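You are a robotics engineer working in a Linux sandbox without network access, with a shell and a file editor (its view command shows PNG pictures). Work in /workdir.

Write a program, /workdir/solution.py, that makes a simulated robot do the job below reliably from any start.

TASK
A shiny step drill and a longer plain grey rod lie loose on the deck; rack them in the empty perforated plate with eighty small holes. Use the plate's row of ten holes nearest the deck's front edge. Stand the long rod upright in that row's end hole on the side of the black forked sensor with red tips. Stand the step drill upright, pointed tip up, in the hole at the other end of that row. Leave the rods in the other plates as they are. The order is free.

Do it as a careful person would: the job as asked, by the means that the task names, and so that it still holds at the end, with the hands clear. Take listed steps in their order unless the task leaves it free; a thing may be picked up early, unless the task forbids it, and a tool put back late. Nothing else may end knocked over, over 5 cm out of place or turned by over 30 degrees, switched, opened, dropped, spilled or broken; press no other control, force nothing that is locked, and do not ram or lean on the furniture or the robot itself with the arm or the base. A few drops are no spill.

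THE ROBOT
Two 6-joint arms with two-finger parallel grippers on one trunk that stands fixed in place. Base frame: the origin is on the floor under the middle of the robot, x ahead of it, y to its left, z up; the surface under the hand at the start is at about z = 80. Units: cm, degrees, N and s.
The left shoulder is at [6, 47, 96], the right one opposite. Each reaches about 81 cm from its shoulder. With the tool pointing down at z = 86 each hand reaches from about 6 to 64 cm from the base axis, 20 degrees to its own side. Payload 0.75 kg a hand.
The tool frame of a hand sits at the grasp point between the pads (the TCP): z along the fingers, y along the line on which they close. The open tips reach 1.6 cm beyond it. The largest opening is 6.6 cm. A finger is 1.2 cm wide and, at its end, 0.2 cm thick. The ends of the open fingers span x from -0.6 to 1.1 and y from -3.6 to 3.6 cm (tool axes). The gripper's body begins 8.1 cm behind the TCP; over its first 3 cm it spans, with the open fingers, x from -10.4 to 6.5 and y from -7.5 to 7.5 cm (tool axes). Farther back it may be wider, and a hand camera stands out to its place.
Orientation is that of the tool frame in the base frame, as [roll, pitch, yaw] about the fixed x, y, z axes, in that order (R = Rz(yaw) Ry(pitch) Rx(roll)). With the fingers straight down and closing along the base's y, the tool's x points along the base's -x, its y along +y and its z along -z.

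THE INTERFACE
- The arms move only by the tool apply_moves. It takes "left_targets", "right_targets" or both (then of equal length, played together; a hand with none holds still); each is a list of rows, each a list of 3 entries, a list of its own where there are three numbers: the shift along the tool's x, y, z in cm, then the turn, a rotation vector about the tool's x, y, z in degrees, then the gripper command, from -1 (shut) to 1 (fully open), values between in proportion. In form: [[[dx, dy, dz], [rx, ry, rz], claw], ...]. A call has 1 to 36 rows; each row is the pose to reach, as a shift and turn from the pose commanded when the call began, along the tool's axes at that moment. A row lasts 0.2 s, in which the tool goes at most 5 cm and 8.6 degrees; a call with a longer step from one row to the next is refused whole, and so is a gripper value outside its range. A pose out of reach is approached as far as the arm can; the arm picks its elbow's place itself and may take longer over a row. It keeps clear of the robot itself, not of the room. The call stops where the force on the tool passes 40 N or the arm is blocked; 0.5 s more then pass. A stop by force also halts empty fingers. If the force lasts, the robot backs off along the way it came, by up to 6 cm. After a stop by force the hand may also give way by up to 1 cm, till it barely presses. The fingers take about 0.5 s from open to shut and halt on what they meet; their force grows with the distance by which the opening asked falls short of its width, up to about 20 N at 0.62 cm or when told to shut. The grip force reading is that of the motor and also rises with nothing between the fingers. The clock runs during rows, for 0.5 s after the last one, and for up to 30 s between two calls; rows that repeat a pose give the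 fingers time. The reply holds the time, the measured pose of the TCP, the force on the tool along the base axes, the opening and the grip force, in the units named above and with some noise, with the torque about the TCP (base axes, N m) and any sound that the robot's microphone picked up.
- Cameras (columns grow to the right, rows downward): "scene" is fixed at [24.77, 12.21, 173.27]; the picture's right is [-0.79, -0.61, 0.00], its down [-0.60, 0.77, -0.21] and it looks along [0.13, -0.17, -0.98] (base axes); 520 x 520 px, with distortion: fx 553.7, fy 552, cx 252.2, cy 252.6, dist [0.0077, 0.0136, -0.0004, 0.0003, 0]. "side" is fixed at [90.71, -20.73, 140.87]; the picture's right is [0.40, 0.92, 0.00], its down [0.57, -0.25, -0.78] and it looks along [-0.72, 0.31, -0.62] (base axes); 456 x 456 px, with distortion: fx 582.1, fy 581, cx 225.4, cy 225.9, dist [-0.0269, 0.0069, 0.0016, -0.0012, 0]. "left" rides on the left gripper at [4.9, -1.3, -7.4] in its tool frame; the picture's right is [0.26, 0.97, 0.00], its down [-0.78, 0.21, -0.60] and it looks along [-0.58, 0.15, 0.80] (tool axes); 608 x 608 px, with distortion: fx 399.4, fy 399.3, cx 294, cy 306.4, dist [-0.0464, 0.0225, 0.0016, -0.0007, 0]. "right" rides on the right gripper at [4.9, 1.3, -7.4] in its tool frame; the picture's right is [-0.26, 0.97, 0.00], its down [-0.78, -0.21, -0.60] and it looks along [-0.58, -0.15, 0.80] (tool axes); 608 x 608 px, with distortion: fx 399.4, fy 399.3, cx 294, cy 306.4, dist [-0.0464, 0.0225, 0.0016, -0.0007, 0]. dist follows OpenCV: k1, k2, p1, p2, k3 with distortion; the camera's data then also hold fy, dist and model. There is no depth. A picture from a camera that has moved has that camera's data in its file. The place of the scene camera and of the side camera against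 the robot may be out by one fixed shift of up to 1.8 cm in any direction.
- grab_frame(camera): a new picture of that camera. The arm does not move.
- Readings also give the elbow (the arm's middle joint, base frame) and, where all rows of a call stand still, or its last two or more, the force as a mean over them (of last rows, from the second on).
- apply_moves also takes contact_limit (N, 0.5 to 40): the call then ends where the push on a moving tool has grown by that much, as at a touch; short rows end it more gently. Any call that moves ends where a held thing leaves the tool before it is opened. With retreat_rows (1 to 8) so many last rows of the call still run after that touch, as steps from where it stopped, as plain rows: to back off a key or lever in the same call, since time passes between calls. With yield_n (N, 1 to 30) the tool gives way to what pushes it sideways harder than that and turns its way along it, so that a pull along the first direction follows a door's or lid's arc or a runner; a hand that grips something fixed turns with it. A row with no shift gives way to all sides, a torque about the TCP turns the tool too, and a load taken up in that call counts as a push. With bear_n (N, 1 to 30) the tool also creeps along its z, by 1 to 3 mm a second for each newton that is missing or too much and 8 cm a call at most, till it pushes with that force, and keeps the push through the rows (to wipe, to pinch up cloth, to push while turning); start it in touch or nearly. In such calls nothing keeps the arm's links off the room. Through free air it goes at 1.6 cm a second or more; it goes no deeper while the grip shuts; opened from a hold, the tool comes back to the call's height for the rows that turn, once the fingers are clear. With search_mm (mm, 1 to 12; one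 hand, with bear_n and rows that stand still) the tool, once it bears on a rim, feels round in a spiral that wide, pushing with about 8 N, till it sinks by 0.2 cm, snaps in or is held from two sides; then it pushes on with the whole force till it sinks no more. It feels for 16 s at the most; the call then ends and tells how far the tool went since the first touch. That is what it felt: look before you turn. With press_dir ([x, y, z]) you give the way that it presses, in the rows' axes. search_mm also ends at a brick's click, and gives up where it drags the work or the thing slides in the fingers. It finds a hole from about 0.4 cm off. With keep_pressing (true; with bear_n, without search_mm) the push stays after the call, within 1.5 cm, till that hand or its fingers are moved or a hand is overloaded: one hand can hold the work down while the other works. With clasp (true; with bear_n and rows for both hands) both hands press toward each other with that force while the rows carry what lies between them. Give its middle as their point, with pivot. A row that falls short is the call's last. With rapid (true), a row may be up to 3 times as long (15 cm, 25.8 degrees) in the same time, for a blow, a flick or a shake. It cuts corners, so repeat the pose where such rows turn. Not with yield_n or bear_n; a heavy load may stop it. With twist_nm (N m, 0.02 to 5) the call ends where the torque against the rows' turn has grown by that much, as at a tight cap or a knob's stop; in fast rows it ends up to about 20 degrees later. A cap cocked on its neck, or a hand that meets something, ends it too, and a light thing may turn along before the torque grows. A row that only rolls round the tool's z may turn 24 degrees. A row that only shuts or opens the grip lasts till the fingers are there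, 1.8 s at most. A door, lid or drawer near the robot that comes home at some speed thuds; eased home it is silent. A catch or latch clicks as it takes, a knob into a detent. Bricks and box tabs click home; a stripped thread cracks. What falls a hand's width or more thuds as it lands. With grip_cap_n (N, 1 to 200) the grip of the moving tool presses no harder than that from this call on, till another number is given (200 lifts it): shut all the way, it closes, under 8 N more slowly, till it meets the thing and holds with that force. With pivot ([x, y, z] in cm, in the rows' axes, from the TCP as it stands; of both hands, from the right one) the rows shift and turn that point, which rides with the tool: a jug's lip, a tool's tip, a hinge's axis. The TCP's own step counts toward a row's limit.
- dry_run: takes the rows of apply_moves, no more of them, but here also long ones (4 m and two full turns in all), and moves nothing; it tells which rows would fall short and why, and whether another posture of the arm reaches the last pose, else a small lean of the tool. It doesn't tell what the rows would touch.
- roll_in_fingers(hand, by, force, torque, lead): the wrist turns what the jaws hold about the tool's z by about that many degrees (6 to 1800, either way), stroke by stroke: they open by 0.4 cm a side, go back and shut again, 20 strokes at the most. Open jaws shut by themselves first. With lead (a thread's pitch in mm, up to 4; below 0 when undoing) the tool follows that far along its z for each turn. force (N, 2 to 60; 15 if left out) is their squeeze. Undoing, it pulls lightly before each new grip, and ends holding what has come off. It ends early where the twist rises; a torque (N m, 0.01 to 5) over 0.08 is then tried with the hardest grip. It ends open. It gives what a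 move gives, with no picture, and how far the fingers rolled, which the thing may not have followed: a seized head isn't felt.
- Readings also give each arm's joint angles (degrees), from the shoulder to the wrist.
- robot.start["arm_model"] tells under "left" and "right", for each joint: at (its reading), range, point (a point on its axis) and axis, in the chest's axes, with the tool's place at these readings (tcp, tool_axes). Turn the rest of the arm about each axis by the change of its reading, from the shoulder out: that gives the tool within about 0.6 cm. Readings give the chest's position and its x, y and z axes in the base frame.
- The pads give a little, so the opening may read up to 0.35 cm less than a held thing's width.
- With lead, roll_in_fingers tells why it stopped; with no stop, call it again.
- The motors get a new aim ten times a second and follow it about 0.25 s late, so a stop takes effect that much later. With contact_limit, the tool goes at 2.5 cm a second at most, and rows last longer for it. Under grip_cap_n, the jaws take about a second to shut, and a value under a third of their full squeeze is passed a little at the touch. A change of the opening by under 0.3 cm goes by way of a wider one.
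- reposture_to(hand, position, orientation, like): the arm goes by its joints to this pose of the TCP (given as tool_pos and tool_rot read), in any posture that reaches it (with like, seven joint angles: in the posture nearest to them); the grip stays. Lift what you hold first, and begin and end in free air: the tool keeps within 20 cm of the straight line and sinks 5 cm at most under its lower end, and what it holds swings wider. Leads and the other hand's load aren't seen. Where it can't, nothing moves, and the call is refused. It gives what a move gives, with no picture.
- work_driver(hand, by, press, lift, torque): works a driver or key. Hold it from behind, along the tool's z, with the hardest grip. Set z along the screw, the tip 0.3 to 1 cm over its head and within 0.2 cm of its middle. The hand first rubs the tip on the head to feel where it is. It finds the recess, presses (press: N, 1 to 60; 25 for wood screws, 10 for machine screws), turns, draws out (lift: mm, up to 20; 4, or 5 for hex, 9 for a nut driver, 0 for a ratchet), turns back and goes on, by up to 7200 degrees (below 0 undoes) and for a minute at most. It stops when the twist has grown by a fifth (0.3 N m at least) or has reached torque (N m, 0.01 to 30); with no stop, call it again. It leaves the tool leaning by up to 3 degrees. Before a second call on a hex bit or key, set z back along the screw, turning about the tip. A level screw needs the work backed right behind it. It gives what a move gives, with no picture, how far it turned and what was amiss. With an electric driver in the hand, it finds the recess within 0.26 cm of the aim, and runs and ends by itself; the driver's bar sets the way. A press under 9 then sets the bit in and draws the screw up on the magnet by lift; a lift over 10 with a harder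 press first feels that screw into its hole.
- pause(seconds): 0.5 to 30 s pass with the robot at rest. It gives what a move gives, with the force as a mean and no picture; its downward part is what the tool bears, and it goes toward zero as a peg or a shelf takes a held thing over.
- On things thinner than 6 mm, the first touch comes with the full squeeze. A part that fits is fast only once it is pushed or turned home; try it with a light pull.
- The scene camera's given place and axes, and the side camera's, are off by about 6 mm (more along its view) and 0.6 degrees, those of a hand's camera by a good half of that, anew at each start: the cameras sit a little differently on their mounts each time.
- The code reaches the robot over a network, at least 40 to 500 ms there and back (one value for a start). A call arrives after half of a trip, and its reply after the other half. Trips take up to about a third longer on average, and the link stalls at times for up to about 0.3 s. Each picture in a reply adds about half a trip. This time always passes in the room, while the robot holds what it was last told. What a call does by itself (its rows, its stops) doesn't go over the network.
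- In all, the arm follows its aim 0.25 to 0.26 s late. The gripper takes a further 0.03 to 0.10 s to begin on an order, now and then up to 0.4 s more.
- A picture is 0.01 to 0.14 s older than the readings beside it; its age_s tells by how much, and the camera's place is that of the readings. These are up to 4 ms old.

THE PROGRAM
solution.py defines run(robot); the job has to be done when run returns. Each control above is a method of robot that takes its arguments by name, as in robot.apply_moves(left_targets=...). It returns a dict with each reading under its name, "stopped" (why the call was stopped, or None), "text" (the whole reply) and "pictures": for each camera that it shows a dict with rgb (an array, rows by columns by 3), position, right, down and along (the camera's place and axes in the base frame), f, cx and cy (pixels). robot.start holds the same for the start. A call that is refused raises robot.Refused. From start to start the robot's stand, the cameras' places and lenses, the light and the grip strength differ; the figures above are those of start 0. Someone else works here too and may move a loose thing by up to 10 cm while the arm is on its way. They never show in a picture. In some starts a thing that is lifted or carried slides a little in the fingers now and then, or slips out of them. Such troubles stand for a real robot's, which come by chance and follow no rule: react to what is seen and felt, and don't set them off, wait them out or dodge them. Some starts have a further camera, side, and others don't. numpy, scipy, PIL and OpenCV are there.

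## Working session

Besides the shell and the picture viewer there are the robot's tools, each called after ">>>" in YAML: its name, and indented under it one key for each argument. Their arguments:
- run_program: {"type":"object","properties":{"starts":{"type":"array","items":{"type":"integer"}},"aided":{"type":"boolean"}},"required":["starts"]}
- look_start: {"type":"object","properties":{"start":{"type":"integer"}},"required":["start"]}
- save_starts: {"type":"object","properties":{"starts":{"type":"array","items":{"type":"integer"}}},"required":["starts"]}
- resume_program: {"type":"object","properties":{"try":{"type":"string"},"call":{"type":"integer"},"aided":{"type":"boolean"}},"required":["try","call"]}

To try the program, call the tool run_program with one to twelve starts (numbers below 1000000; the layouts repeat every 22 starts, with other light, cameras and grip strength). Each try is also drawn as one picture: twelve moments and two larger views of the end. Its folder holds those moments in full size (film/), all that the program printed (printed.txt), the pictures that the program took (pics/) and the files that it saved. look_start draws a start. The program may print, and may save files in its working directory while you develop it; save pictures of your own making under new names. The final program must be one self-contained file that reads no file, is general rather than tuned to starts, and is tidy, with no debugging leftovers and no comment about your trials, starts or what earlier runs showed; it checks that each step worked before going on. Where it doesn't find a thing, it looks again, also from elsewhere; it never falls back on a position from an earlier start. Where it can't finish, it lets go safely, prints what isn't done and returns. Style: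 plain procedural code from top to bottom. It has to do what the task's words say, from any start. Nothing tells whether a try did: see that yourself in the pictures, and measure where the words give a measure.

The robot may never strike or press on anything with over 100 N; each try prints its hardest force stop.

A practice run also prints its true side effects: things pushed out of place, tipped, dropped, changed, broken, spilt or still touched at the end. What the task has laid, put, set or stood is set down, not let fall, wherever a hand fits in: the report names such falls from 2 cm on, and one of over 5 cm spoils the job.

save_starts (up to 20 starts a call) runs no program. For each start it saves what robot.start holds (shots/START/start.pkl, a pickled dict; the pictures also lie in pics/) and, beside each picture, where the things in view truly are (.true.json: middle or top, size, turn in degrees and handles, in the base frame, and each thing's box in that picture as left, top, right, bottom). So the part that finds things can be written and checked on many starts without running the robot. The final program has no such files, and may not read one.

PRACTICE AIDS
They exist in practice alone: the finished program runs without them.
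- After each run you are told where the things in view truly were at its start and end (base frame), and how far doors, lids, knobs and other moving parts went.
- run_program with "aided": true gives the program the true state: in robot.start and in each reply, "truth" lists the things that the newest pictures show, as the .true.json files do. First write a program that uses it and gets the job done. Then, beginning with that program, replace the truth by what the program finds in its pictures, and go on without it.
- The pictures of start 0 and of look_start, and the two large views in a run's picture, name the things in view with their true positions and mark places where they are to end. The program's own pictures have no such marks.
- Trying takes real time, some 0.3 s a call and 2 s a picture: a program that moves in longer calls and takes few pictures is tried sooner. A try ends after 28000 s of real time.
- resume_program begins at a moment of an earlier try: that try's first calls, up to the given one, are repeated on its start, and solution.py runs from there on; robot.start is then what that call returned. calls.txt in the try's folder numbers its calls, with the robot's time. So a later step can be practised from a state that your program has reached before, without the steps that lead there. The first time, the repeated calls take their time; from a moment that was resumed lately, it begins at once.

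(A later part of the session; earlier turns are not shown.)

View /workdir/dev/m1.png

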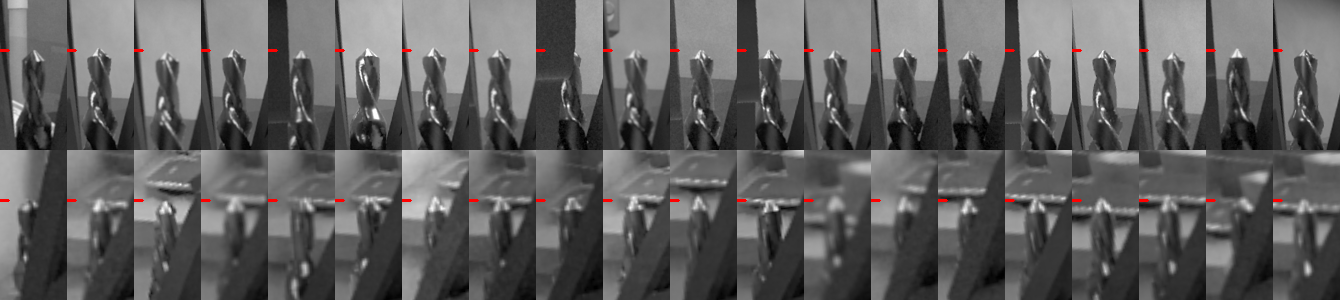

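```bash
cd /workdir && wc -l src/* dev/final.py && cat src/a_head* src/b_cam* src/c_deck*
```

```text
   63 src/a_head.py
   60 src/b_cam.py
   84 src/c_deck.py
  125 src/d_arm.py
  155 src/e_plate.py
  129 src/f_rod.py
   74 src/g_plan.py
  100 src/h_find.py
  105 src/i_pick.py
  146 src/j_rack.py
   51 src/k_job.py
 1062 dev/final.py
 2154 total
"""Rack the step drill and the long rod in the end holes of the empty plate's front row."""
from itertools import product

import cv2
import numpy as np
from scipy.optimize import least_squares
from scipy.spatial import cKDTree
from scipy.spatial.transform import Rotation

UP = np.array([0.0, 0.0, 1.0])
OTHER = {"left": "right", "right": "left"}
SIDE = {"left": 1, "right": -1}

DECK_Z = 80.0
DECK_SPAN = (11.0, 36.0)
PLATE_Z = 89.0
GUARD_Z = 95.2
HOLE_DEPTH = 2.5
SKEW = 3.0
PITCH = np.array([1.74, 1.72])
RADIUS = 0.545
LENGTH = {"drill": 8.2, "rod": 11.8}
FOOT_TO_GRIP = {"drill": 4.9, "rod": 5.0}

PICK_LEAN = 30
TIP = 4.5
APPROACHES = {"left": (-12, -16, -20, -25, -30), "right": (-22, -19, -16, -13, -10)}
GRIP_POINT = np.array([0.2, 0.0, 1.1])
LENS = {"left": np.array([4.9, -1.3, -7.4]), "right": np.array([4.9, 1.3, -7.4])}
OPEN_FINGERS = ([(-1, -0.33), (-0.29, -0.35), (-0.25, -0.22), (-0.85, 1), (-1, 1)],
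                [(1, 0.17), (0.33, -0.18), (0.25, -0.05), (0.44, 1), (1, 1)])

S = {}


# ---------------------------------------------------------------- geometry

def unit(v):
    v = np.asarray(v, float)
    return v / np.linalg.norm(v, axis=-1, keepdims=True)


def turn(rotvec):
    return Rotation.from_rotvec(rotvec, degrees=True).as_matrix()


def turn_of(matrix):
    return Rotation.from_matrix(matrix).as_rotvec(degrees=True)


def heading(degrees):
    return np.array([np.cos(np.radians(degrees)), np.sin(np.radians(degrees)), 0.0])


def bearing(v):
    return float(np.degrees(np.arctan2(v[1], v[0])))


def leaning(azimuth, lean):
    """Tool axes: the fingers lean from straight down toward the azimuth, camera underneath."""
    return turn([0, 0, azimuth]) @ turn([0, 180 - lean, 0])


# ---------------------------------------------------------------- cameras

def camera_of(picture):
    u, _, v = np.linalg.svd(np.array([picture["right"], picture["down"], picture["along"]], float))
    rgb = np.asarray(picture["rgb"], np.uint8)
    grey = cv2.cvtColor(rgb, cv2.COLOR_RGB2GRAY).astype(np.float32)
    return {"at": np.array(picture["position"], float), "axes": u @ v,
            "rgb": rgb, "grey": grey, "covered": np.zeros_like(grey),
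            "K": np.array([[picture["f"], 0, picture["cx"]],
                           [0, picture.get("fy", picture["f"]), picture["cy"]], [0, 0, 1.0]]),
            "dist": np.array(picture.get("dist", np.zeros(5)), float)}


def project(cam, points):
    """Pixels of points; those behind or far beside the camera land outside the picture."""
    c = (np.asarray(points, float) - cam["at"]) @ cam["axes"].T
    depth = np.maximum(c[..., 2], 1e-3)
    x, y = np.clip(c[..., 0] / depth, -1.3, 1.3), np.clip(c[..., 1] / depth, -1.3, 1.3)
    k1, k2, p1, p2, k3 = cam["dist"]
    r = x * x + y * y
    g = 1 + r * (k1 + r * (k2 + r * k3))
    K = cam["K"]
    return np.stack([K[0, 0] * (x * g + 2 * p1 * x * y + p2 * (r + 2 * x * x)) + K[0, 2],
                     K[1, 1] * (y * g + p1 * (r + 2 * y * y) + 2 * p2 * x * y) + K[1, 2]], -1)


def rays(cam, pixels):
    flat = cv2.undistortPoints(np.asarray(pixels, float).reshape(-1, 1, 2), cam["K"], cam["dist"]).reshape(-1, 2)
    return unit(np.c_[flat, np.ones(len(flat))] @ cam["axes"])


def on_level(cam, pixels, z):
    d = rays(cam, pixels)
    return cam["at"] + d * ((z - cam["at"][2]) / np.minimum(d[:, 2], -1e-3))[:, None]


def in_view(cam, pixels, border=2):
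    rows, columns = cam["grey"].shape
    return ((pixels[..., 0] > border) & (pixels[..., 0] < columns - 1 - border)
            & (pixels[..., 1] > border) & (pixels[..., 1] < rows - 1 - border))


def sample(image, pixels):
    flat = pixels.reshape(-1, pixels.shape[-2], 2).astype(np.float32)
    values = cv2.remap(image, flat[..., 0], flat[..., 1], cv2.INTER_LINEAR, borderMode=cv2.BORDER_REPLICATE)
    return values.reshape(pixels.shape[:-1])


def cover_open_fingers(cam, hand):
    """Marks the two corners of a hand's picture that its open fingers fill."""
    for outline in OPEN_FINGERS:
        corners = np.array(outline) * [SIDE[hand], 1] * np.diag(cam["K"])[:2] + cam["K"][:2, 2]
        cv2.fillConvexPoly(cam["covered"], corners.astype(np.int32), 1)


def shifted(cam, change):
    """The camera turned by change[:3] (degrees, base axes) and moved by change[3:]."""
    return dict(cam, at=cam["at"] + change[3:6], axes=cam["axes"] @ turn(change[:3]).T)


# ---------------------------------------------------------------- things lying on the deck

def deck_patch(cam, origin, along, a, b):
    """Log brightness of the level of a lying rod's axis, on a grid along and across a direction."""
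    points = origin + a[:, None, None] * along + b[None, :, None] * np.cross(UP, along)
    pixels = project(cam, points)
    return np.log(sample(cam["grey"], pixels) + 10), in_view(cam, pixels) & (sample(cam["covered"], pixels) < 0.5)


def strips(cam, origin, length):
    """Middles and directions of the likeliest strips round origin that are busy across and calm all round."""
    step, half = 0.125, 256
    a = np.arange(-half, half + 1) * step
    patch, seen = deck_patch(cam, origin, heading(0), a, a)
    slopes = np.gradient(cv2.GaussianBlur(patch, (0, 0), 0.8), step)
    part, reach, found = round(0.22 * length / step), round((0.54 * length + 0.6) / step), []
    for angle in range(0, 180, 4):
        along = heading(angle)
        rise = np.abs(along[0] * slopes[1] - along[1] * slopes[0])
        busy = np.where(seen, rise / (rise + 0.8), 0).astype(np.float32)
        busy = cv2.warpAffine(busy, cv2.getRotationMatrix2D((half, half), -angle, 1), busy.shape)
        core, flank, end = (cv2.blur(busy, size) for size in ((9, part), (5, 4 * part), (9, 7)))
        score = (np.minimum.reduce([np.roll(core, round(k * part), 0) for k in (-1.5, -0.5, 0.5, 1.5)])
                 - 0.5 * sum(np.roll(flank, k, 1) for k in (-11, 11)) - 0.3 * sum(np.roll(end, k, 0) for k in (-reach, reach)))
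        for row, column in np.argwhere((score > 0.14) & (score == cv2.dilate(score, np.ones((25, 25), np.uint8)))):
            found.append((score[row, column], origin + a[row] * along + a[column] * np.cross(UP, along), along))
    best = []
    for score, middle, along in sorted(found, key=lambda strip: -strip[0]):
        if all(np.linalg.norm(middle - other) > 2.0 for other, _ in best):
            best.append((middle, along))
            S.setdefault("sc", {})[tuple(middle.round(1))] = score  #DBG
    return best


def measure_bar(kind, cam, middle, along, deck):
    """Middle, direction, length and flutes of a bar on the deck, or None if it isn't a whole, free bar."""
    step, length = 0.05, LENGTH[kind]
    a, b = np.arange(-length / 2 - 2.2, length / 2 + 2.2, step), np.arange(-1.8, 1.81, step)
    blur = max(1.0, 0.7 * np.linalg.norm(cam["at"] - middle) / cam["K"][0, 0] / step)
    body, core = np.abs(a) < length / 2 - 0.8, np.abs(b) < 0.4
    for _ in range(3):
        patch, seen = deck_patch(cam, middle, along, a, b)
        patch = cv2.GaussianBlur(patch, (0, 0), blur)
        across, lengthwise = np.abs(np.gradient(patch, axis=1)) / step, np.abs(np.gradient(patch, axis=0)) / step
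        busy = cv2.blur(across, (int(2 * RADIUS / step) + 3, 1))
        slope, offset = np.polyfit(a[body], b[np.argmax(busy[body] * (np.abs(b) < 0.9), axis=1)], 1)
        middle = middle + offset * np.cross(UP, along)
        along = unit(along + slope * np.cross(UP, along))
    profile = np.maximum(across - 0.5 * lengthwise, 0.5 * across)[:, core].mean(1)
    level = np.median(profile[body])
    part, dip = (0.28, 1.0) if kind == "drill" else (0.35, 0.4)
    inside = np.flatnonzero(profile > part * level)
    stretch = max(np.split(inside, np.flatnonzero(np.diff(inside) > dip / step) + 1), key=len)
    if len(stretch) < 4 / step or stretch[0] < 0.5 / step or stretch[-1] > len(a) - 0.5 / step:
        return None
    first, last = stretch[0], stretch[-1]
    near = slice(first - 8, last + 9)
    flanks = [np.median(patch[near][:, side * b > 1.2]) for side in (-1, 1)]
    calm = np.median(across[near][:, np.abs(b) > 1.2])
    if not seen[near][:, np.abs(b) < 0.8].all() or level < max(0.8, 6 * calm) or max(flanks) < deck - 0.45:
        return None
    n = int(2.4 / step)
    flutes = [lengthwise[first + 8:first + 8 + n, core].mean(), lengthwise[last - 8 - n:last - 8, core].mean()]
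    return {"middle": middle + along * (a[first] + a[last]) / 2, "to_foot": along * (1 if flutes[0] > flutes[1] else -1),
            "level": level, "calm": calm, "fl": np.ptp(flanks), "dk": max(flanks) - deck, "flu": flutes,  #DBG
            "length": a[last] - a[first], "flutes": max(flutes) / (min(flutes) + 0.03)}


def find_bar(kind, cam, plate):
    """The drill or the rod on the deck in this picture, placed by its known length; or None."""
    below = np.r_[cam["at"][:2], DECK_Z + RADIUS]
    before = (plate["corner"] - below) @ plate["axes"][0]
    deck, seen = deck_patch(cam, below, plate["axes"][0], before - np.linspace(16, 31, 30), np.arange(-20, 20, 0.5))
    if not seen.any():
        return None
    for middle, along in strips(cam, below, LENGTH[kind]):
        on_deck = DECK_SPAN[0] < (plate["corner"] - middle) @ plate["axes"][0] < DECK_SPAN[1]
        bar = on_deck and measure_bar(kind, cam, middle, along, np.median(deck[seen]))
        if bar and abs(bar["length"] / LENGTH[kind] - 1) < 0.14 and (kind == "rod" or bar["flutes"] > 2.0):
            bar["sc"] = S["sc"][tuple(middle.round(1))]  #DBG
            return dict(bar, middle=cam["at"] + (bar["middle"] - cam["at"]) * LENGTH[kind] / bar["length"])
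    return None
```

```bash
cd /workdir && cat src/d_arm* src/e_plate*
```

```text
# ---------------------------------------------------------------- arms

JOINTS = [0, 1, 3, 4, 5, 6]
SLACK = np.array([0.5, 2.6, 1.2, 0.9, 0.9, 1.0])


def read_arm_models(start):
    chest = np.array(start["chest position"], float)
    for hand in OTHER:
        m = start["arm_model"][hand]
        u, _, v = np.linalg.svd(np.array(m["tool_axes"], float).T)
        S[hand] = {"at": np.array(m["at"], float)[JOINTS], "range": np.array(m["range"], float)[JOINTS],
                   "point": np.array(m["point"], float)[JOINTS] + chest, "axis": unit(np.array(m["axis"])[JOINTS]),
                   "tcp": np.array(m["tcp"], float) + chest, "tool": u @ v, "claw": 1.0, "error": None}


def forward(hand, q):
    """Tool place, tool axes and the tool's motion (cm, degrees) for a degree of each joint."""
    arm = S[hand]
    R, t, points, axes = np.eye(3), np.zeros(3), [], []
    for step, point, axis in zip(turn((q - arm["at"])[:, None] * arm["axis"]), arm["point"], arm["axis"]):
        points.append(R @ point + t)
        axes.append(R @ axis)
        t, R = t + R @ (point - step @ point), R @ step
    p = R @ arm["tcp"] + t
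    return p, R @ arm["tool"], np.c_[np.radians(np.cross(axes, p - np.array(points))), axes].T


def inverse(hand, p, R, seed=None):
    """Joint angles with the elbow and wrist bent the usual way, or None if there are none."""
    low, high = S[hand]["range"].T + [[4], [-4]]
    low[2], low[4] = 22, 12
    weight = np.array([1, 1, 1, 0.3, 0.3, 0.3])
    for start in ([seed] if seed is not None else []) + [[45, 25, 75, 0, 60, roll] for roll in (0, -110, 110)]:
        q = np.clip(np.array(start, float), low, high)
        for _ in range(40):
            here, axes, J = forward(hand, q)
            miss, J = weight * np.r_[p - here, turn_of(R @ axes.T)], weight[:, None] * J
            if np.linalg.norm(miss) < 0.01:
                return q
            step = np.linalg.solve(J.T @ J + 2e-4 * np.eye(6), J.T @ miss)
            q = np.clip(q + step * min(1, 30 / np.abs(step).max()), low, high)
    return None


def pose(hand):
    now = S["now"]
    return (np.array(now[hand + "_tool_pos"], float),
            Rotation.from_euler("xyz", now[hand + "_tool_rot"], degrees=True).as_matrix())


def joints(hand):
    return np.array(S["now"][hand + "_joint angles"], float)[JOINTS]


def gap(hand):
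    return float(S["now"][hand + "_finger_gap"])


def look(name):
    cam = camera_of(S["robot"].grab_frame(camera=name)["pictures"][name])
    if name in OTHER and S[name]["claw"] == 1:
        cover_open_fingers(cam, name)
    return cam


def play(hand, steps, **options):
    """One call through (shift, turn) pairs in base axes, counted from the present command."""
    R = pose(hand)[1]
    rows = [[(R.T @ shift).tolist(), (R.T @ rotvec).tolist(), S[hand]["claw"]] for shift, rotvec in steps]
    try:
        S["now"] = S["robot"].apply_moves(**{hand + "_targets": rows}, **options)
    except S["robot"].Refused as refusal:
        print("A move was refused:", refusal)
        return False
    if S["now"]["stopped"] and "contact_limit" not in options: note("STOP " + S["now"]["stopped"][:150], hand)  #DBG
    return S["now"]["stopped"] is None


def nudge(hand, shift, rotvec=(0, 0, 0), speed=2.0, **options):
    shift, rotvec = np.array(shift, float), np.array(rotvec, float)
    n = int(np.clip(np.ceil(max(np.linalg.norm(shift) / speed, np.linalg.norm(rotvec) / 5)), 1, 35))
    return play(hand, [(shift * k / n, rotvec * k / n) for k in [*range(1, n + 1), n]], **options)


def set_claw(hand, opening):
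    claw = float(np.clip(opening / 3.3 - 1, -1, 1))
    if claw != S[hand]["claw"]:
        S[hand]["claw"] = claw
        play(hand, [(np.zeros(3), np.zeros(3))] * 4)


def travel(hand, p, R, speed=2.5):
    """Straight to a pose, the wrist turning as its joints run evenly; tells whether it got there."""
    q0 = joints(hand)
    q1 = inverse(hand, p, R, q0)
    if q1 is None:
        return False
    p0 = pose(hand)[0]
    n = int(np.ceil(max(np.linalg.norm(p - p0) / speed, np.linalg.norm(q1 - q0) / 6.5, 2)))
    places = [p0 + (p - p0) * k / n for k in range(n + 1)]
    axes = [forward(hand, q0 + (q1 - q0) * k / n)[1] for k in range(n + 1)]
    for first in range(0, n, 18):
        steps = [(places[k] - places[first], turn_of(axes[k] @ axes[first].T))
                 for k in range(first + 1, min(first + 18, n) + 1)]
        if not play(hand, fine_enough(steps)):
            return False
    here, now = pose(hand)
    miss, twist = p - here, turn_of(R @ now.T)
    if np.linalg.norm(miss) > 1.0 or np.linalg.norm(twist) > 3:
        nudge(hand, 0.7 * miss, 0.7 * twist)
    return np.linalg.norm(p - pose(hand)[0]) < 3.5


def fine_enough(steps):
    """The same way with a row put in wherever one would be too long."""
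    rows, last = [], (np.zeros(3), np.zeros(3))
    for shift, rotvec in steps:
        if np.linalg.norm(turn_of(turn(rotvec) @ turn(last[1]).T)) > 8.3:
            rows.append(((shift + last[0]) / 2, (rotvec + last[1]) / 2))
        last = (shift, rotvec)
        rows.append(last)
    return rows


# ---------------------------------------------------------------- the plate

GRID = np.array([(i, j) for i in range(8) for j in range(10)])


def hole_at(plate, cells):
    """Top of the holes (row from the front, column from the right)."""
    return plate["corner"] + (np.asarray(cells, float) * PITCH) @ plate["axes"][:2]


def end_hole(plate, side):
    return hole_at(plate, (0, 9 if side == "left" else 0))


def dark_ovals(cam):
    """Rows of column, row, short and long diameter of the dark oval spots."""
    grey = cv2.GaussianBlur(cam["grey"], (0, 0), 0.6)
    found = []
    for level in (0.42, 0.56, 0.72):
        for size in (61, 15):
            ground = cv2.morphologyEx(grey, cv2.MORPH_CLOSE, np.ones((size, size), np.uint8))
            for outline in cv2.findContours((grey < level * ground).astype(np.uint8),
                                            cv2.RETR_LIST, cv2.CHAIN_APPROX_NONE)[0]:
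                area = -cv2.contourArea(outline, True)
                if not 10 <= len(outline) <= 260 or area < 8 or not in_view(cam, outline, 0).all():
                    continue
                (u, v), (w, h), _ = cv2.fitEllipse(outline)
                if 0.9 < area / (np.pi * w * h / 4 + 1e-9) < 1.06 and cv2.arcLength(outline, True) < 2.0 * (w + h) + 2:
                    same = [f for f in found if abs(f[0] - u) < 0.4 * w and abs(f[1] - v) < 0.4 * w]
                    if all(h > 1.25 * f[3] for f in same):
                        found = [f for f in found if f not in same] + [(u, v, w + 1, h + 1)]
    return np.array(found).reshape(-1, 4)


def lattices(cam, ovals):
    """Groups of ovals that lie on a square grid of the plate's pitch: (cells, pixels) of each."""
    if len(ovals) < 10:
        return []
    flat = on_level(cam, ovals[:, :2], PLATE_Z)
    size = ovals[:, 3] / cam["K"][0, 0] * ((flat - cam["at"]) @ cam["axes"][2])
    keep = (size > 0.7) & (size < 2.3)
    ovals, flat = ovals[keep], flat[keep, :2]
    groups, used = [], np.zeros(len(flat), bool)
    tree = cKDTree(flat)
    for seed in np.argsort(-ovals[:, 2]):
        d = flat - flat[seed]
        n = np.linalg.norm(d, axis=1) / PITCH[0]
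        near = [k for k in np.argsort(n)[1:9] if 0.6 < n[k] < 1.5]
        if used[seed] or len(near) < 3:
            continue
        ahead, aside = (d[max(near, key=lambda k: abs(d[k, c]) / n[k])] for c in (0, 1))
        if abs(unit(ahead)[0]) < 0.85 or abs(unit(aside)[1]) < 0.85:
            continue
        cells, queue = {(0, 0): seed}, [((0, 0), ahead * np.sign(ahead[0]), aside * np.sign(aside[1]))]
        while queue:
            (i, j), ahead, aside = queue.pop(0)
            for di, dj in ((1, 0), (-1, 0), (0, 1), (0, -1)):
                miss, k = tree.query(flat[cells[i, j]] + di * ahead + dj * aside)
                if (i + di, j + dj) not in cells and miss < 0.2 * PITCH[0] and k not in cells.values():
                    cells[i + di, j + dj] = k
                    step = flat[k] - flat[cells[i, j]]
                    queue.append(((i + di, j + dj), (ahead + step * di) / 2 if di else ahead,
                                  (aside + step * dj) / 2 if dj else aside))
        members = list(cells.values())
        if len(cells) >= 10 and np.ptp(list(cells), axis=0).min() >= 2:
            used[members] = True
            groups.append((np.array(list(cells)), ovals[members, :2]))
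    return groups


def spot_pixels(cam, holes):
    """Where the dark middles of holes show; the chamfer and perspective pull them toward the camera."""
    d = holes - cam["at"]
    level = np.linalg.norm(d[:, :2], axis=1) + 1e-6
    hidden = 0.08 * level / np.maximum(-d[:, 2], 1.0)
    pull = (hidden + np.minimum(hidden, 0.08)) / 2 + 0.36 * level / (d * d).sum(1)
    return project(cam, holes - (pull / level)[:, None] * d * [1, 1, 0])


def fit_camera(cam, holes, pixels):
    def misses(change):
        return np.r_[(spot_pixels(shifted(cam, change), holes) - pixels).ravel(), change * 0.02]
    rough = least_squares(misses, np.zeros(6), loss="soft_l1", f_scale=1.0)
    return shifted(cam, least_squares(misses, rough.x, loss="cauchy", f_scale=0.4).x)


def hole_likeness(cam, plate, cells):
    """For each cell how much darker its middle is than the ring round it (0 to 1); NaN where it can't be seen."""
    corners = np.array([(i, j) for i in (-0.5, 0, 0.5) for j in (-0.5, 0, 0.5) if i or j])
    middle = spot_pixels(cam, hole_at(plate, cells))
    around = project(cam, hole_at(plate, cells[:, None] + corners))
    rim = np.sort(sample(cam["grey"], around), axis=1)[:, 1]
    likeness = np.clip(1 - (sample(cam["grey"], middle) + 12) / (rim + 12), 0, 0.5) * 2
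    seen = in_view(cam, around).all(1) & (sample(cam["covered"], around).sum(1) < 1.5)
    return np.where(seen, likeness, np.nan)


def placements(cam, plate, cells, pixels):
    """The camera's true pose for each way the 8 by 10 holes can cover a lattice, with its evidence."""
    cells = cells - np.round(cells.mean(0) - [3.5, 4.5]).astype(int)
    slide = (hole_at(plate, cells) - on_level(cam, pixels, PLATE_Z)).mean(0)
    fitted = fit_camera(dict(cam, at=cam["at"] + slide), hole_at(plate, cells), pixels)
    wide = np.array([(i, j) for i in range(-4, 12) for j in range(-5, 15)])
    evidence = np.nan_to_num(hole_likeness(fitted, plate, wide) - 0.4).reshape(16, 20)
    return [(evidence[i:i + 8, j:j + 10].sum(),
             dict(fitted, at=fitted["at"] - hole_at(plate, (i - 4, j - 5)) + plate["corner"]))
            for i in range(9) for j in range(11)]


def located(cam, plate, doubt):
    """The camera with its pose measured against the plate, or None; doubt is that of its given place."""
    ovals = dark_ovals(cam)
    options = [(score - (np.linalg.norm(option["at"] - cam["at"]) / doubt) ** 2 / 2, option)
               for cells, pixels in sorted(lattices(cam, ovals), key=lambda g: -len(g[0]))[:3]
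               for score, option in placements(cam, plate, cells, pixels)]
    if not options:
        return None
    score, best = max(options, key=lambda option: option[0])
    rival = max(s for s, option in options if np.linalg.norm(option["at"] - best["at"]) > 1.2)
    if score < 4 or score - rival < 1.0:
        return None
    holes = hole_at(plate, GRID)
    for reach in (3.0, 1.5):
        miss, k = cKDTree(ovals[:, :2]).query(spot_pixels(best, holes))
        matched = miss < reach
        if matched.sum() < 10:
            return None
        best = fit_camera(best, holes[matched], ovals[k[matched], :2])
    best = dict(best, matched=int(matched.sum()), margin=score - rival)  #DBG
    return best


def plate_as_seen(cam, true_cam, plate):
    """The plate's pose in the base frame if the camera's given pose is believed."""
    flat = on_level(cam, project(true_cam, hole_at(plate, GRID[:30])), PLATE_Z)
    yaw = np.clip(bearing(flat[9::10].mean(0) - flat[0::10].mean(0)) - 90, -SKEW, SKEW)
    seen = {"corner": np.zeros(3), "axes": turn([0, 0, yaw]).T}
    return dict(seen, corner=(flat - hole_at(seen, GRID[:30])).mean(0))


def empty_plate(cam):
    """The plate within reach whose holes are all open, as far as this picture shows them; else None."""
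    model = {"corner": np.array([0, 0, PLATE_Z]), "axes": np.eye(3)}
    for cells, pixels in lattices(cam, dark_ovals(cam)):
        if len(cells) >= 28:
            options = sorted(placements(cam, model, cells, pixels), key=lambda option: -option[0])
            (score, true_cam), (rival, _) = options[:2]
            likeness = hole_likeness(true_cam, model, GRID)
            plate = plate_as_seen(cam, true_cam, model)
            S["dbg"] = "cells %d open %d shut %d margin %.1f" % (len(cells), (likeness > 0.3).sum(), (likeness <= 0.3).sum(), score - rival)  #DBG
            if (likeness <= 0.3).sum() <= 1 and score - rival > 2.0 and plate["corner"][0] < 70:
                return plate
    return None
```

```bash
cd /workdir && cat src/f_rod* src/g_plan*
```

```text
# ---------------------------------------------------------------- a rod seen by the hand cameras

def side_frame(cam, foot, axis):
    """Unit vectors across the rod as the camera sees it and from the rod toward the camera."""
    toward = cam["at"] - foot
    toward = unit(toward - (toward @ axis) * axis)
    return np.cross(axis, toward), toward


def edge_strength(cam, points, outward, step):
    """How much the picture changes across each point, from 0 to 1; most where it is brighter outside."""
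    rise = sample(cam["grey"], project(cam, points + step * outward)) - sample(cam["grey"], project(cam, points - step * outward))
    rise = np.where(rise > 0, rise, -0.6 * rise)
    return rise / (rise + 12) * in_view(cam, project(cam, points))


def pixel_size(cam, point):
    return float((point - cam["at"]) @ cam["axes"][2] / cam["K"][0, 0])


def find_flanks(cam, foot, axis, span, reach, widths=(1.0,)):
    """The rod's two outline edges in one picture: rays to the edge points, their sides and weights."""
    across = side_frame(cam, foot, axis)[0]
    s = np.arange(span[0], span[1], 0.1)
    centres = foot + s[:, None] * axis
    pixel = pixel_size(cam, centres.mean(0))
    step = pixel / 2
    n = int((max(reach) + RADIUS * max(widths)) / step) + 8
    u = np.arange(-n, n + 1) * step
    points = centres[:, None] + u[None, :, None] * across
    strength = {side: edge_strength(cam, points, side * across, 0.9 * pixel) for side in (-1, 1)}
    low, high = (np.linspace(-r, r, 2 * int(min(r / step, 20)) + 1) for r in reach)
    low, high, width = (g.ravel() for g in np.meshgrid(low, high, widths))
    line = low[:, None] + (high - low)[:, None] * np.linspace(0, 1, len(s))
    columns = {side: np.round((line + side * RADIUS * width[:, None]) / step).astype(int) + n for side in (-1, 1)}
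    rows = np.arange(len(s))
    score = sum(np.sqrt(strength[side][rows, columns[side]].mean(1)) for side in (-1, 1))
    best = np.argmax(score - 0.04 * ((low / reach[0]) ** 2 + (high / reach[1]) ** 2))
    found, sides, weights = [], [], []
    for side in (-1, 1):
        window = columns[side][best][:, None] + np.arange(-3, 4)
        values = strength[side][rows[:, None], window]
        peak = np.clip(values.argmax(1), 1, 5)
        a, b, c = (values[rows, peak + k] for k in (-1, 0, 1))
        offset = u[window[rows, peak]] + step * np.clip((c - a) / (2 * np.maximum(2 * b - a - c, 1e-3)), -1, 1)
        found.append(unit(centres + offset[:, None] * across - cam["at"]))
        sides.append(np.full(len(s), side))
        weights.append(np.clip((b - 0.25) / 0.45, 0, 1) * (b >= np.maximum(a, c)))
    return {"cam": cam, "rays": np.concatenate(found), "sides": np.concatenate(sides), "weights": np.concatenate(weights),
            "pixel": pixel, "clear": np.mean(weights), "weaker side": np.mean(weights, axis=1).min()}


SLIDES = np.linspace(-2.0, 2.0, 201)


def flat_end(cam, end, inward, ground):
    """For each slide inward: how clearly the rim of a flat end shows there, less any edge on the shaft behind it."""
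    across, toward = side_frame(cam, end, inward)
    angles = np.radians(np.arange(-54, 55, 6))[:, None]
    facing = np.sign((cam["at"] - end) @ inward)
    middles = end + (SLIDES[0] + 0.02 * np.arange(len(SLIDES) + 80))[:, None] * inward
    rims = middles[:, None] + (RADIUS - 0.02) * (np.sin(angles) * across + facing * np.cos(angles) * toward)
    strength = edge_strength(cam, rims, -inward, 1.1 * pixel_size(cam, end)).mean(1) * (middles[:, 2] > ground)
    behind = np.lib.stride_tricks.sliding_window_view(strength[20:], 61).max(1)
    return strength[:len(SLIDES)] - 0.7 * behind


def pointed_end(cam, tip, outward):
    """For each slide outward: how much busier the picture is on the flutes behind the tip than beyond it."""
    across = side_frame(cam, tip, outward)[0]
    middles = tip + (SLIDES[0] + 0.02 * np.arange(-25, len(SLIDES) + 25))[:, None] * outward
    points = middles[:, None] + np.linspace(-0.4, 0.4, 17)[:, None] * across
    step = 1.1 * pixel_size(cam, tip)
    busy = np.maximum(edge_strength(cam, points, across, step), edge_strength(cam, points, outward, step)).mean(1)
    means = np.convolve(busy, np.ones(25) / 25, "valid")
    return 2.5 * (means[:len(SLIDES)] - means[25:25 + len(SLIDES)])


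def find_ends(kind, views, foot, axis, ground):
    """The foot slid along the axis to where the views show the piece's two ends, and how clearly they do."""
    top = foot + LENGTH[kind] * axis
    cues = [flat_end(view, foot, axis, ground + 0.4) for view in views if foot[2] > ground + 0.9]
    if kind == "rod":
        cues += [flat_end(view, top, -axis, ground)[::-1] for view in views]
    else:
        cues.append(pointed_end(views[0], top, axis))
    S["cues"] = cues  #DBG
    eased = [np.maximum.reduce([np.roll(cue, k) - 0.01 * abs(k) for k in range(-10, 11)]) for cue in cues]
    score = np.sum(eased, axis=0)
    best = np.argmax(score - 0.12 * np.abs(SLIDES))
    S["dbg"] = "end %.2f %.2f" % (SLIDES[best], score[best])  #DBG
    return foot + SLIDES[best] * axis, score[best]


def fit_axis(flanks, foot, axis, span, doubt):
    """The axis that both outline edges touch in every picture; doubt (cm) ties it to the given one."""
    a = unit(np.cross(axis, flanks[0]["cam"]["at"] - foot))
    plane = np.array([a, np.cross(axis, a)])

    def line(x):
        low = foot + x[:2] @ plane
        return low, unit(foot + span[1] * axis + x[2:4] @ plane - low)

    def misses(x):
        low, along = line(x)
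        out = [x[:4] / doubt, x[4:] / 0.25]
        for f, blur in zip(flanks, x[4:]):
            beside = unit(np.cross(f["rays"], along)) @ (f["cam"]["at"] - low)
            out.append(0.7 * f["weights"] * ((beside - f["sides"] * RADIUS) / f["pixel"] - f["sides"] * blur))
        return np.concatenate(out)
    rough = least_squares(misses, np.zeros(4 + len(flanks)))
    return line(least_squares(misses, rough.x, loss="soft_l1", f_scale=0.4).x)


def measure_rod(kind, views, foot, axis, grip, ground):
    """A held piece, from the holder's view and perhaps the watcher's, starting from a guess of it."""
    for reaches, widths in ((((0.6, 0.4), (1.1, 0.6)), np.linspace(0.88, 1.12, 9)),
                            (((0.1, 0.1), (0.15, 0.15)), (0.97, 1.0, 1.03))):
        first = 0.2 + max(ground - foot[2], 0)
        span = (first, max(first + 1.2, min((grip - foot) @ axis - 1.0, 4.2)))
        flanks = [find_flanks(view, foot, axis, span, reach, widths if view is views[0] else (1.0,))
                  for view, reach in zip(views, reaches)]
        foot, axis = fit_axis(flanks, foot, axis, span, 0.4)
        end, ends_clear = find_ends(kind, views, foot, axis, ground)
        foot = end if ends_clear > 0.5 else foot
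    return {"foot": foot, "axis": axis, "free": (grip - foot) @ axis, "ends seen": ends_clear > 0.5,
            "clear": min(min(f["clear"], 1.5 * f["weaker side"]) for f in flanks)}


# ---------------------------------------------------------------- room for the hands

def hull_points():
    boxes = [(-1.2, 1.6, 4.4, -4, -1.5), (-2.7, 2.7, 5.5, -7.5, -4), (-2.2, 2.2, 7.5, -10, -7.5),
             (2.7, 6.5, 2.8, -10, -7.3), (-10.4, 0, 2.8, -15, -9.9), (-3.5, 3.5, 3.5, -22, -10)]
    return np.array([(x, y, z) for x0, x1, half, z0, z1 in boxes
                     for x in np.linspace(x0, x1, 4) for y in np.linspace(-half, half, 7) for z in np.linspace(z0, z1, 4)])


HULL = hull_points()
TIPS = np.array([(0.3, y, z) for y in (-3.6, 0, 3.6) for z in (0, 1.6)])


def headroom(plate, p, R):
    """Least height of the gripper's body over the robot's stand, the deck, the machine and its guard."""
    points = p + HULL @ R.T
    ahead, aside, _ = plate["axes"] @ (points - plate["corner"]).T
    ground = np.select([(ahead > -9.5) & (aside < -4.0), ahead > -5, ahead > -7.5, ahead > -13, points[:, 0] < 18],
                       [GUARD_Z, PLATE_Z, 86.0, DECK_Z + 1.2, 83.0], DECK_Z)
    return float((points[:, 2] - ground).min())


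def apart(first, second):
    """Least distance between two grippers at these poses."""
    a, b = (p + np.r_[HULL, TIPS] @ R.T for p, R in (first, second))
    return float(cKDTree(a).query(b)[0].min())


def easy(hand, p, R, elbow, wrist):
    """Whether the arm reaches a pose without being stretched out or having its wrist straight."""
    q = inverse(hand, p, R)
    return q is not None and q[2] > elbow and q[4] > wrist


def picking(point, toward, lean):
    """The pose that grips a lying rod at point, the fingers leaning along it, camera on top."""
    R = leaning(bearing(toward) + 180, -lean)
    return point - R @ GRIP_POINT, R


def can_pick(hand, plate, point, toward, lean):
    p, R = picking(np.r_[point[:2], DECK_Z + RADIUS], toward, lean)
    return headroom(plate, p, R) > 1.0 and easy(hand, p, R, 48, 14) and easy(hand, p + 11 * UP, R, 28, 14)


def racking(hole, azimuth, height, tip=0):
    """The pose that holds a rod upright, or tipped forward, with its grip so high above the hole."""
    R = leaning(azimuth, 90 - PICK_LEAN - tip)
    return hole + height * UP - R @ GRIP_POINT, R


def watching(hand, target, azimuth, lean, distance):
    """The pose whose camera sees the target just beyond the finger tips."""
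    R = leaning(azimuth, lean)
    return target - distance * R @ unit([0, 0, 3] - LENS[hand]) - R @ LENS[hand], R


def stations(hand, plate):
    """The holding hand's azimuth at its hole and a pose for the other hand to watch from the side."""
    hole, other = end_hole(plate, hand), OTHER[hand]
    for elbow, azimuth in product((49, 30), bearing(plate["axes"][0]) + np.array(APPROACHES[hand])):
        poses = [racking(hole, azimuth, height, TIP) for height in (2.5, 5.5, 8)]
        if not all(easy(hand, p, R, elbow, 20) for p, R in poses):
            continue
        poses += [(poses[2][0] - back * heading(azimuth), poses[2][1]) for back in (6, 12, 20)]
        for angle in (65, 58, 72, 50, 43):
            for lean, distance in ((40, 24), (42, 26), (45, 29), (48, 32)):
                watch = watching(other, hole + 1.5 * UP, azimuth + SIDE[hand] * angle, lean, distance)
                if (easy(other, *watch, 30, 20) and headroom(plate, *watch) > 2.5
                        and min(apart(watch, held) for held in poses) > 4.0):
                    return azimuth, watch
    return None, None
```

```bash
cd /workdir && cat src/h_find* src/i_pick*
```

```text
# ---------------------------------------------------------------- looking for things

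def park(hand):
    """Back and to the side, fingers down."""
    p = np.array([28, 32 * SIDE[hand], 108.0])
    if np.linalg.norm(pose(hand)[0] - p) > 3:
        travel(hand, p, leaning(-20 * SIDE[hand], 0), 3.5)


def go_to_any(hand, poses):
    """To the first of these poses that is easy to reach; tells whether there was one."""
    for p, R in poses:
        if easy(hand, p, R, 28, 14):
            park(OTHER[hand])
            set_claw(hand, 6.6)
            travel(hand, p, R, 3.5)
            return True
    return False


def views_of_machine():
    """Pictures that may show the plate: the first ones, then new ones from elsewhere."""
    first = S["robot"].start["pictures"]
    fixed = [name for name in ("scene", "side") if name in first]
    if "blind" in MODE: fixed = []  #DBG
    for name in fixed + list(OTHER):
        if "blind" in MODE: continue  #DBG
        yield camera_of(first[name])
    for hand in OTHER:
        park(hand)
    for name in fixed:
        yield look(name)
    for hand, spots in (("right", (-2, -9, -16, -24)), ("left", (5, 12, 19, 26))):
        for y in spots:
            poses = (watching(hand, np.array([62, y, PLATE_Z]), -SIDE[hand] * azimuth, lean, 38)
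                     for lean, azimuth in product((12, 24), (0, 20, 40)))
            if go_to_any(hand, poses):
                yield look(hand)
        park(hand)


def red_tips_side(cams, plate):
    """The side of the plate on which the sensor's red tips show, or None."""
    votes = {"left": 0, "right": 0}
    for cam in cams:
        rgb = cam["rgb"].astype(float)
        red = (rgb[..., 0] > 1.45 * rgb[..., 1:].max(-1) + 12).astype(np.uint8)
        _, _, stats, middles = cv2.connectedComponentsWithStats(red)
        for middle in middles[1:][stats[1:, cv2.CC_STAT_AREA] >= 12]:
            ahead, aside, _ = plate["axes"] @ (on_level(cam, middle, PLATE_Z - HOLE_DEPTH)[0] - hole_at(plate, (3.5, 4.5)))
            if abs(ahead) < 13 and 11 < abs(aside) < 27:
                votes["left" if aside > 0 else "right"] += 1
    side = max(votes, key=votes.get)
    return side if votes[side] >= votes[OTHER[side]] + 2 else None


def find_plate():
    """The empty plate and the side of it that the sensor is on; None for what isn't found."""
    cams, plate, side = [], None, None
    for cam in views_of_machine():
        cams.append(cam)
        plate = plate or empty_plate(cam)
        side = plate and red_tips_side(cams, plate)
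        note("view %s %s %s %s" % (cam["at"], plate and plate["corner"], side, S.pop("dbg", "")))  #DBG
        if side:
            break
    return plate, side


def look_closer(plate):
    """Corrects the plate's place by a near view: a hand's camera is placed more truly than a fixed one."""
    for hand in OTHER:
        watch = stations(OTHER[hand], plate)[1]
        if watch and go_to_any(hand, [watch]):
            cam = look(hand)
            true = located(cam, plate, 2.5)
            note("closer %s %s" % (hand, true and (true["at"] - cam["at"], true["matched"], round(true["margin"], 1))))  #DBG
            if true:
                plate["corner"] = plate["corner"] - 0.8 * (true["at"] - cam["at"]) * [1, 1, 0]
                return


def lying(kind, hand, plate):
    set_claw(hand, 6.6)
    return find_bar(kind, look(hand), plate)


def search_deck(kind, hand, plate, first):
    """Looks down on the deck from one place after another, with this hand and then the other."""
    middle = hole_at(plate, (0, 4.5))[1]
    places = list(product((hand, OTHER[hand]), (31, 38, 24), (9, 20, -2, 31, -13, -24)))
    for seeker, x, aside in places[first:] + places[:first]:
        spot = np.array([x, middle + SIDE[hand] * aside, DECK_Z + 22])
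        poses = (picking(spot, heading(-SIDE[seeker] * azimuth), lean) for azimuth, lean in product((0, 25, 50), (30, 42)))
        bar = go_to_any(seeker, poses) and lying(kind, seeker, plate)
        if bar:
            return bar
    return None


# ---------------------------------------------------------------- picking up and laying down

def holding(hand):
    return S[hand]["claw"] == -1 and 0.5 < gap(hand) < 1.4


def touch_deck(hand, z):
    """Down till the fingers touch, at about z; the push that ends it lies above the joints' friction."""
    for limit in (11, 15):
        nudge(hand, (z - 3.6 - pose(hand)[0][2]) * UP, speed=0.25, contact_limit=limit)
        note("touch %.2f" % (pose(hand)[0][2] - z), hand)  #DBG
        if pose(hand)[0][2] < z + 0.9:
            break


def pick_up(kind, hand, plate, middle, toward, lean, offset):
    """Grips the piece so far toward one end from its middle and lifts it; tells whether it is held."""
    set_claw(hand, 6.6)
    height, lowest = 11, 4
    for _ in range(9):
        p, R = picking(middle + offset * toward, toward, lean)
        travel(hand, p + height * UP, R)
        bar = lying(kind, hand, plate)
        note("pick look %d %s" % (height, bar and (bar["middle"], round(bearing(bar["to_foot"])), "L%.1f f%.1f" % (bar["length"], bar["flutes"]))))  #DBG
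        if bar is None and height < 11:
            height, lowest = 11, min(lowest + 2.5, 11)
            continue
        if bar is None or (kind == "drill" and offset and bar["to_foot"] @ toward < 0):
            return False
        along = bar["to_foot"] * np.sign(bar["to_foot"] @ toward)
        moved = np.linalg.norm(bar["middle"] - middle) + 8 * np.linalg.norm(along - toward)
        middle, toward = bar["middle"], along
        if height == lowest and moved < 2:
            break
        if moved > 4 and not can_pick(hand, plate, middle + offset * toward, toward, lean):
            return False
        height = 11 if moved > 6 else lowest
    else:
        return False
    p, R = picking(middle + offset * toward, toward, lean)
    set_claw(hand, 3.6)
    if not travel(hand, p + 2.0 * UP, R, 1.2):
        return False
    touch_deck(hand, p[2])
    set_claw(hand, 0)
    note("shut", hand)  #DBG
    if not holding(hand):
        set_claw(hand, 3.6)
    nudge(hand, 11 * UP, speed=1.2)
    note("lifted", hand)  #DBG
    return holding(hand)


def resting_place(plate, hand):
    """A place on the deck in front of this hand's hole."""
    return (end_hole(plate, hand) - 24.5 * plate["axes"][0]) * [1, 1, 0] + (DECK_Z + RADIUS) * UP


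def lay_down(hand, point, toward, lean):
    """Lays what the hand holds on the deck and lifts the open fingers."""
    p, R = picking(point, toward, lean)
    for height, speed in ((12, 2.5), (4, 1.2)):
        if holding(hand):
            travel(hand, p + height * UP, R, speed)
    if holding(hand):
        touch_deck(hand, p[2])
    set_claw(hand, 3.0)
    nudge(hand, 12 * UP)
    set_claw(hand, 6.6)


def lay_better(kind, hand, plate, bar):
    """Moves a piece that lies awkwardly to where this hand can take it; tells whether that could be tried."""
    place = resting_place(plate, hand)
    for mover, lean, sign, angle in product((hand, OTHER[hand]), (18, 30, 6, 42), (1, -1), (10, -10, 30, -30)):
        ahead = heading(SIDE[hand] * angle)
        if (can_pick(hand, plate, place, ahead, PICK_LEAN)
                and can_pick(mover, plate, bar["middle"], sign * bar["to_foot"], lean)
                and can_pick(mover, plate, place, (sign if kind == "drill" else 1) * ahead, lean)):
            note("lay better %s %s %s %s" % (mover, lean, sign, angle))  #DBG
            park(OTHER[mover])
            if pick_up(kind, mover, plate, bar["middle"], sign * bar["to_foot"], lean, 0):
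                lay_down(mover, place, (sign if kind == "drill" else 1) * ahead, lean)
            return True
    return False


def measure_hold(kind, hand):
    """How the piece sits in the fingers, or None if it sits badly for racking."""
    cam, (p, R) = look(hand), pose(hand)
    axis = R @ leaning(0, 90 - PICK_LEAN).T @ UP
    grips = [p + R @ (GRIP_POINT + [0, aside, 0]) for aside in (0, -0.5, 0.5)]
    rod = max((measure_rod(kind, [cam], grip - FOOT_TO_GRIP[kind] * axis, axis, grip, DECK_Z) for grip in grips),
              key=lambda rod: rod["clear"] + 0.2 * rod["ends seen"])
    note("hold %s %s free %.2f clear %.2f %s" % (R.T @ (rod["foot"] - p), R.T @ rod["axis"], rod["free"], rod["clear"], S["dbg"]))  #DBG
    if rod["clear"] > 0.35 and rod["ends seen"] and 3.9 < rod["free"] < 6.1:
        return dict(in_camera(cam, rod), kind=kind)
    return None


def in_camera(cam, rod):
    """A held piece in the axes of the holder's camera, where it stays while the hand moves."""
    return {"foot": cam["axes"] @ (rod["foot"] - cam["at"]), "axis": cam["axes"] @ rod["axis"], "free": rod["free"]}
```

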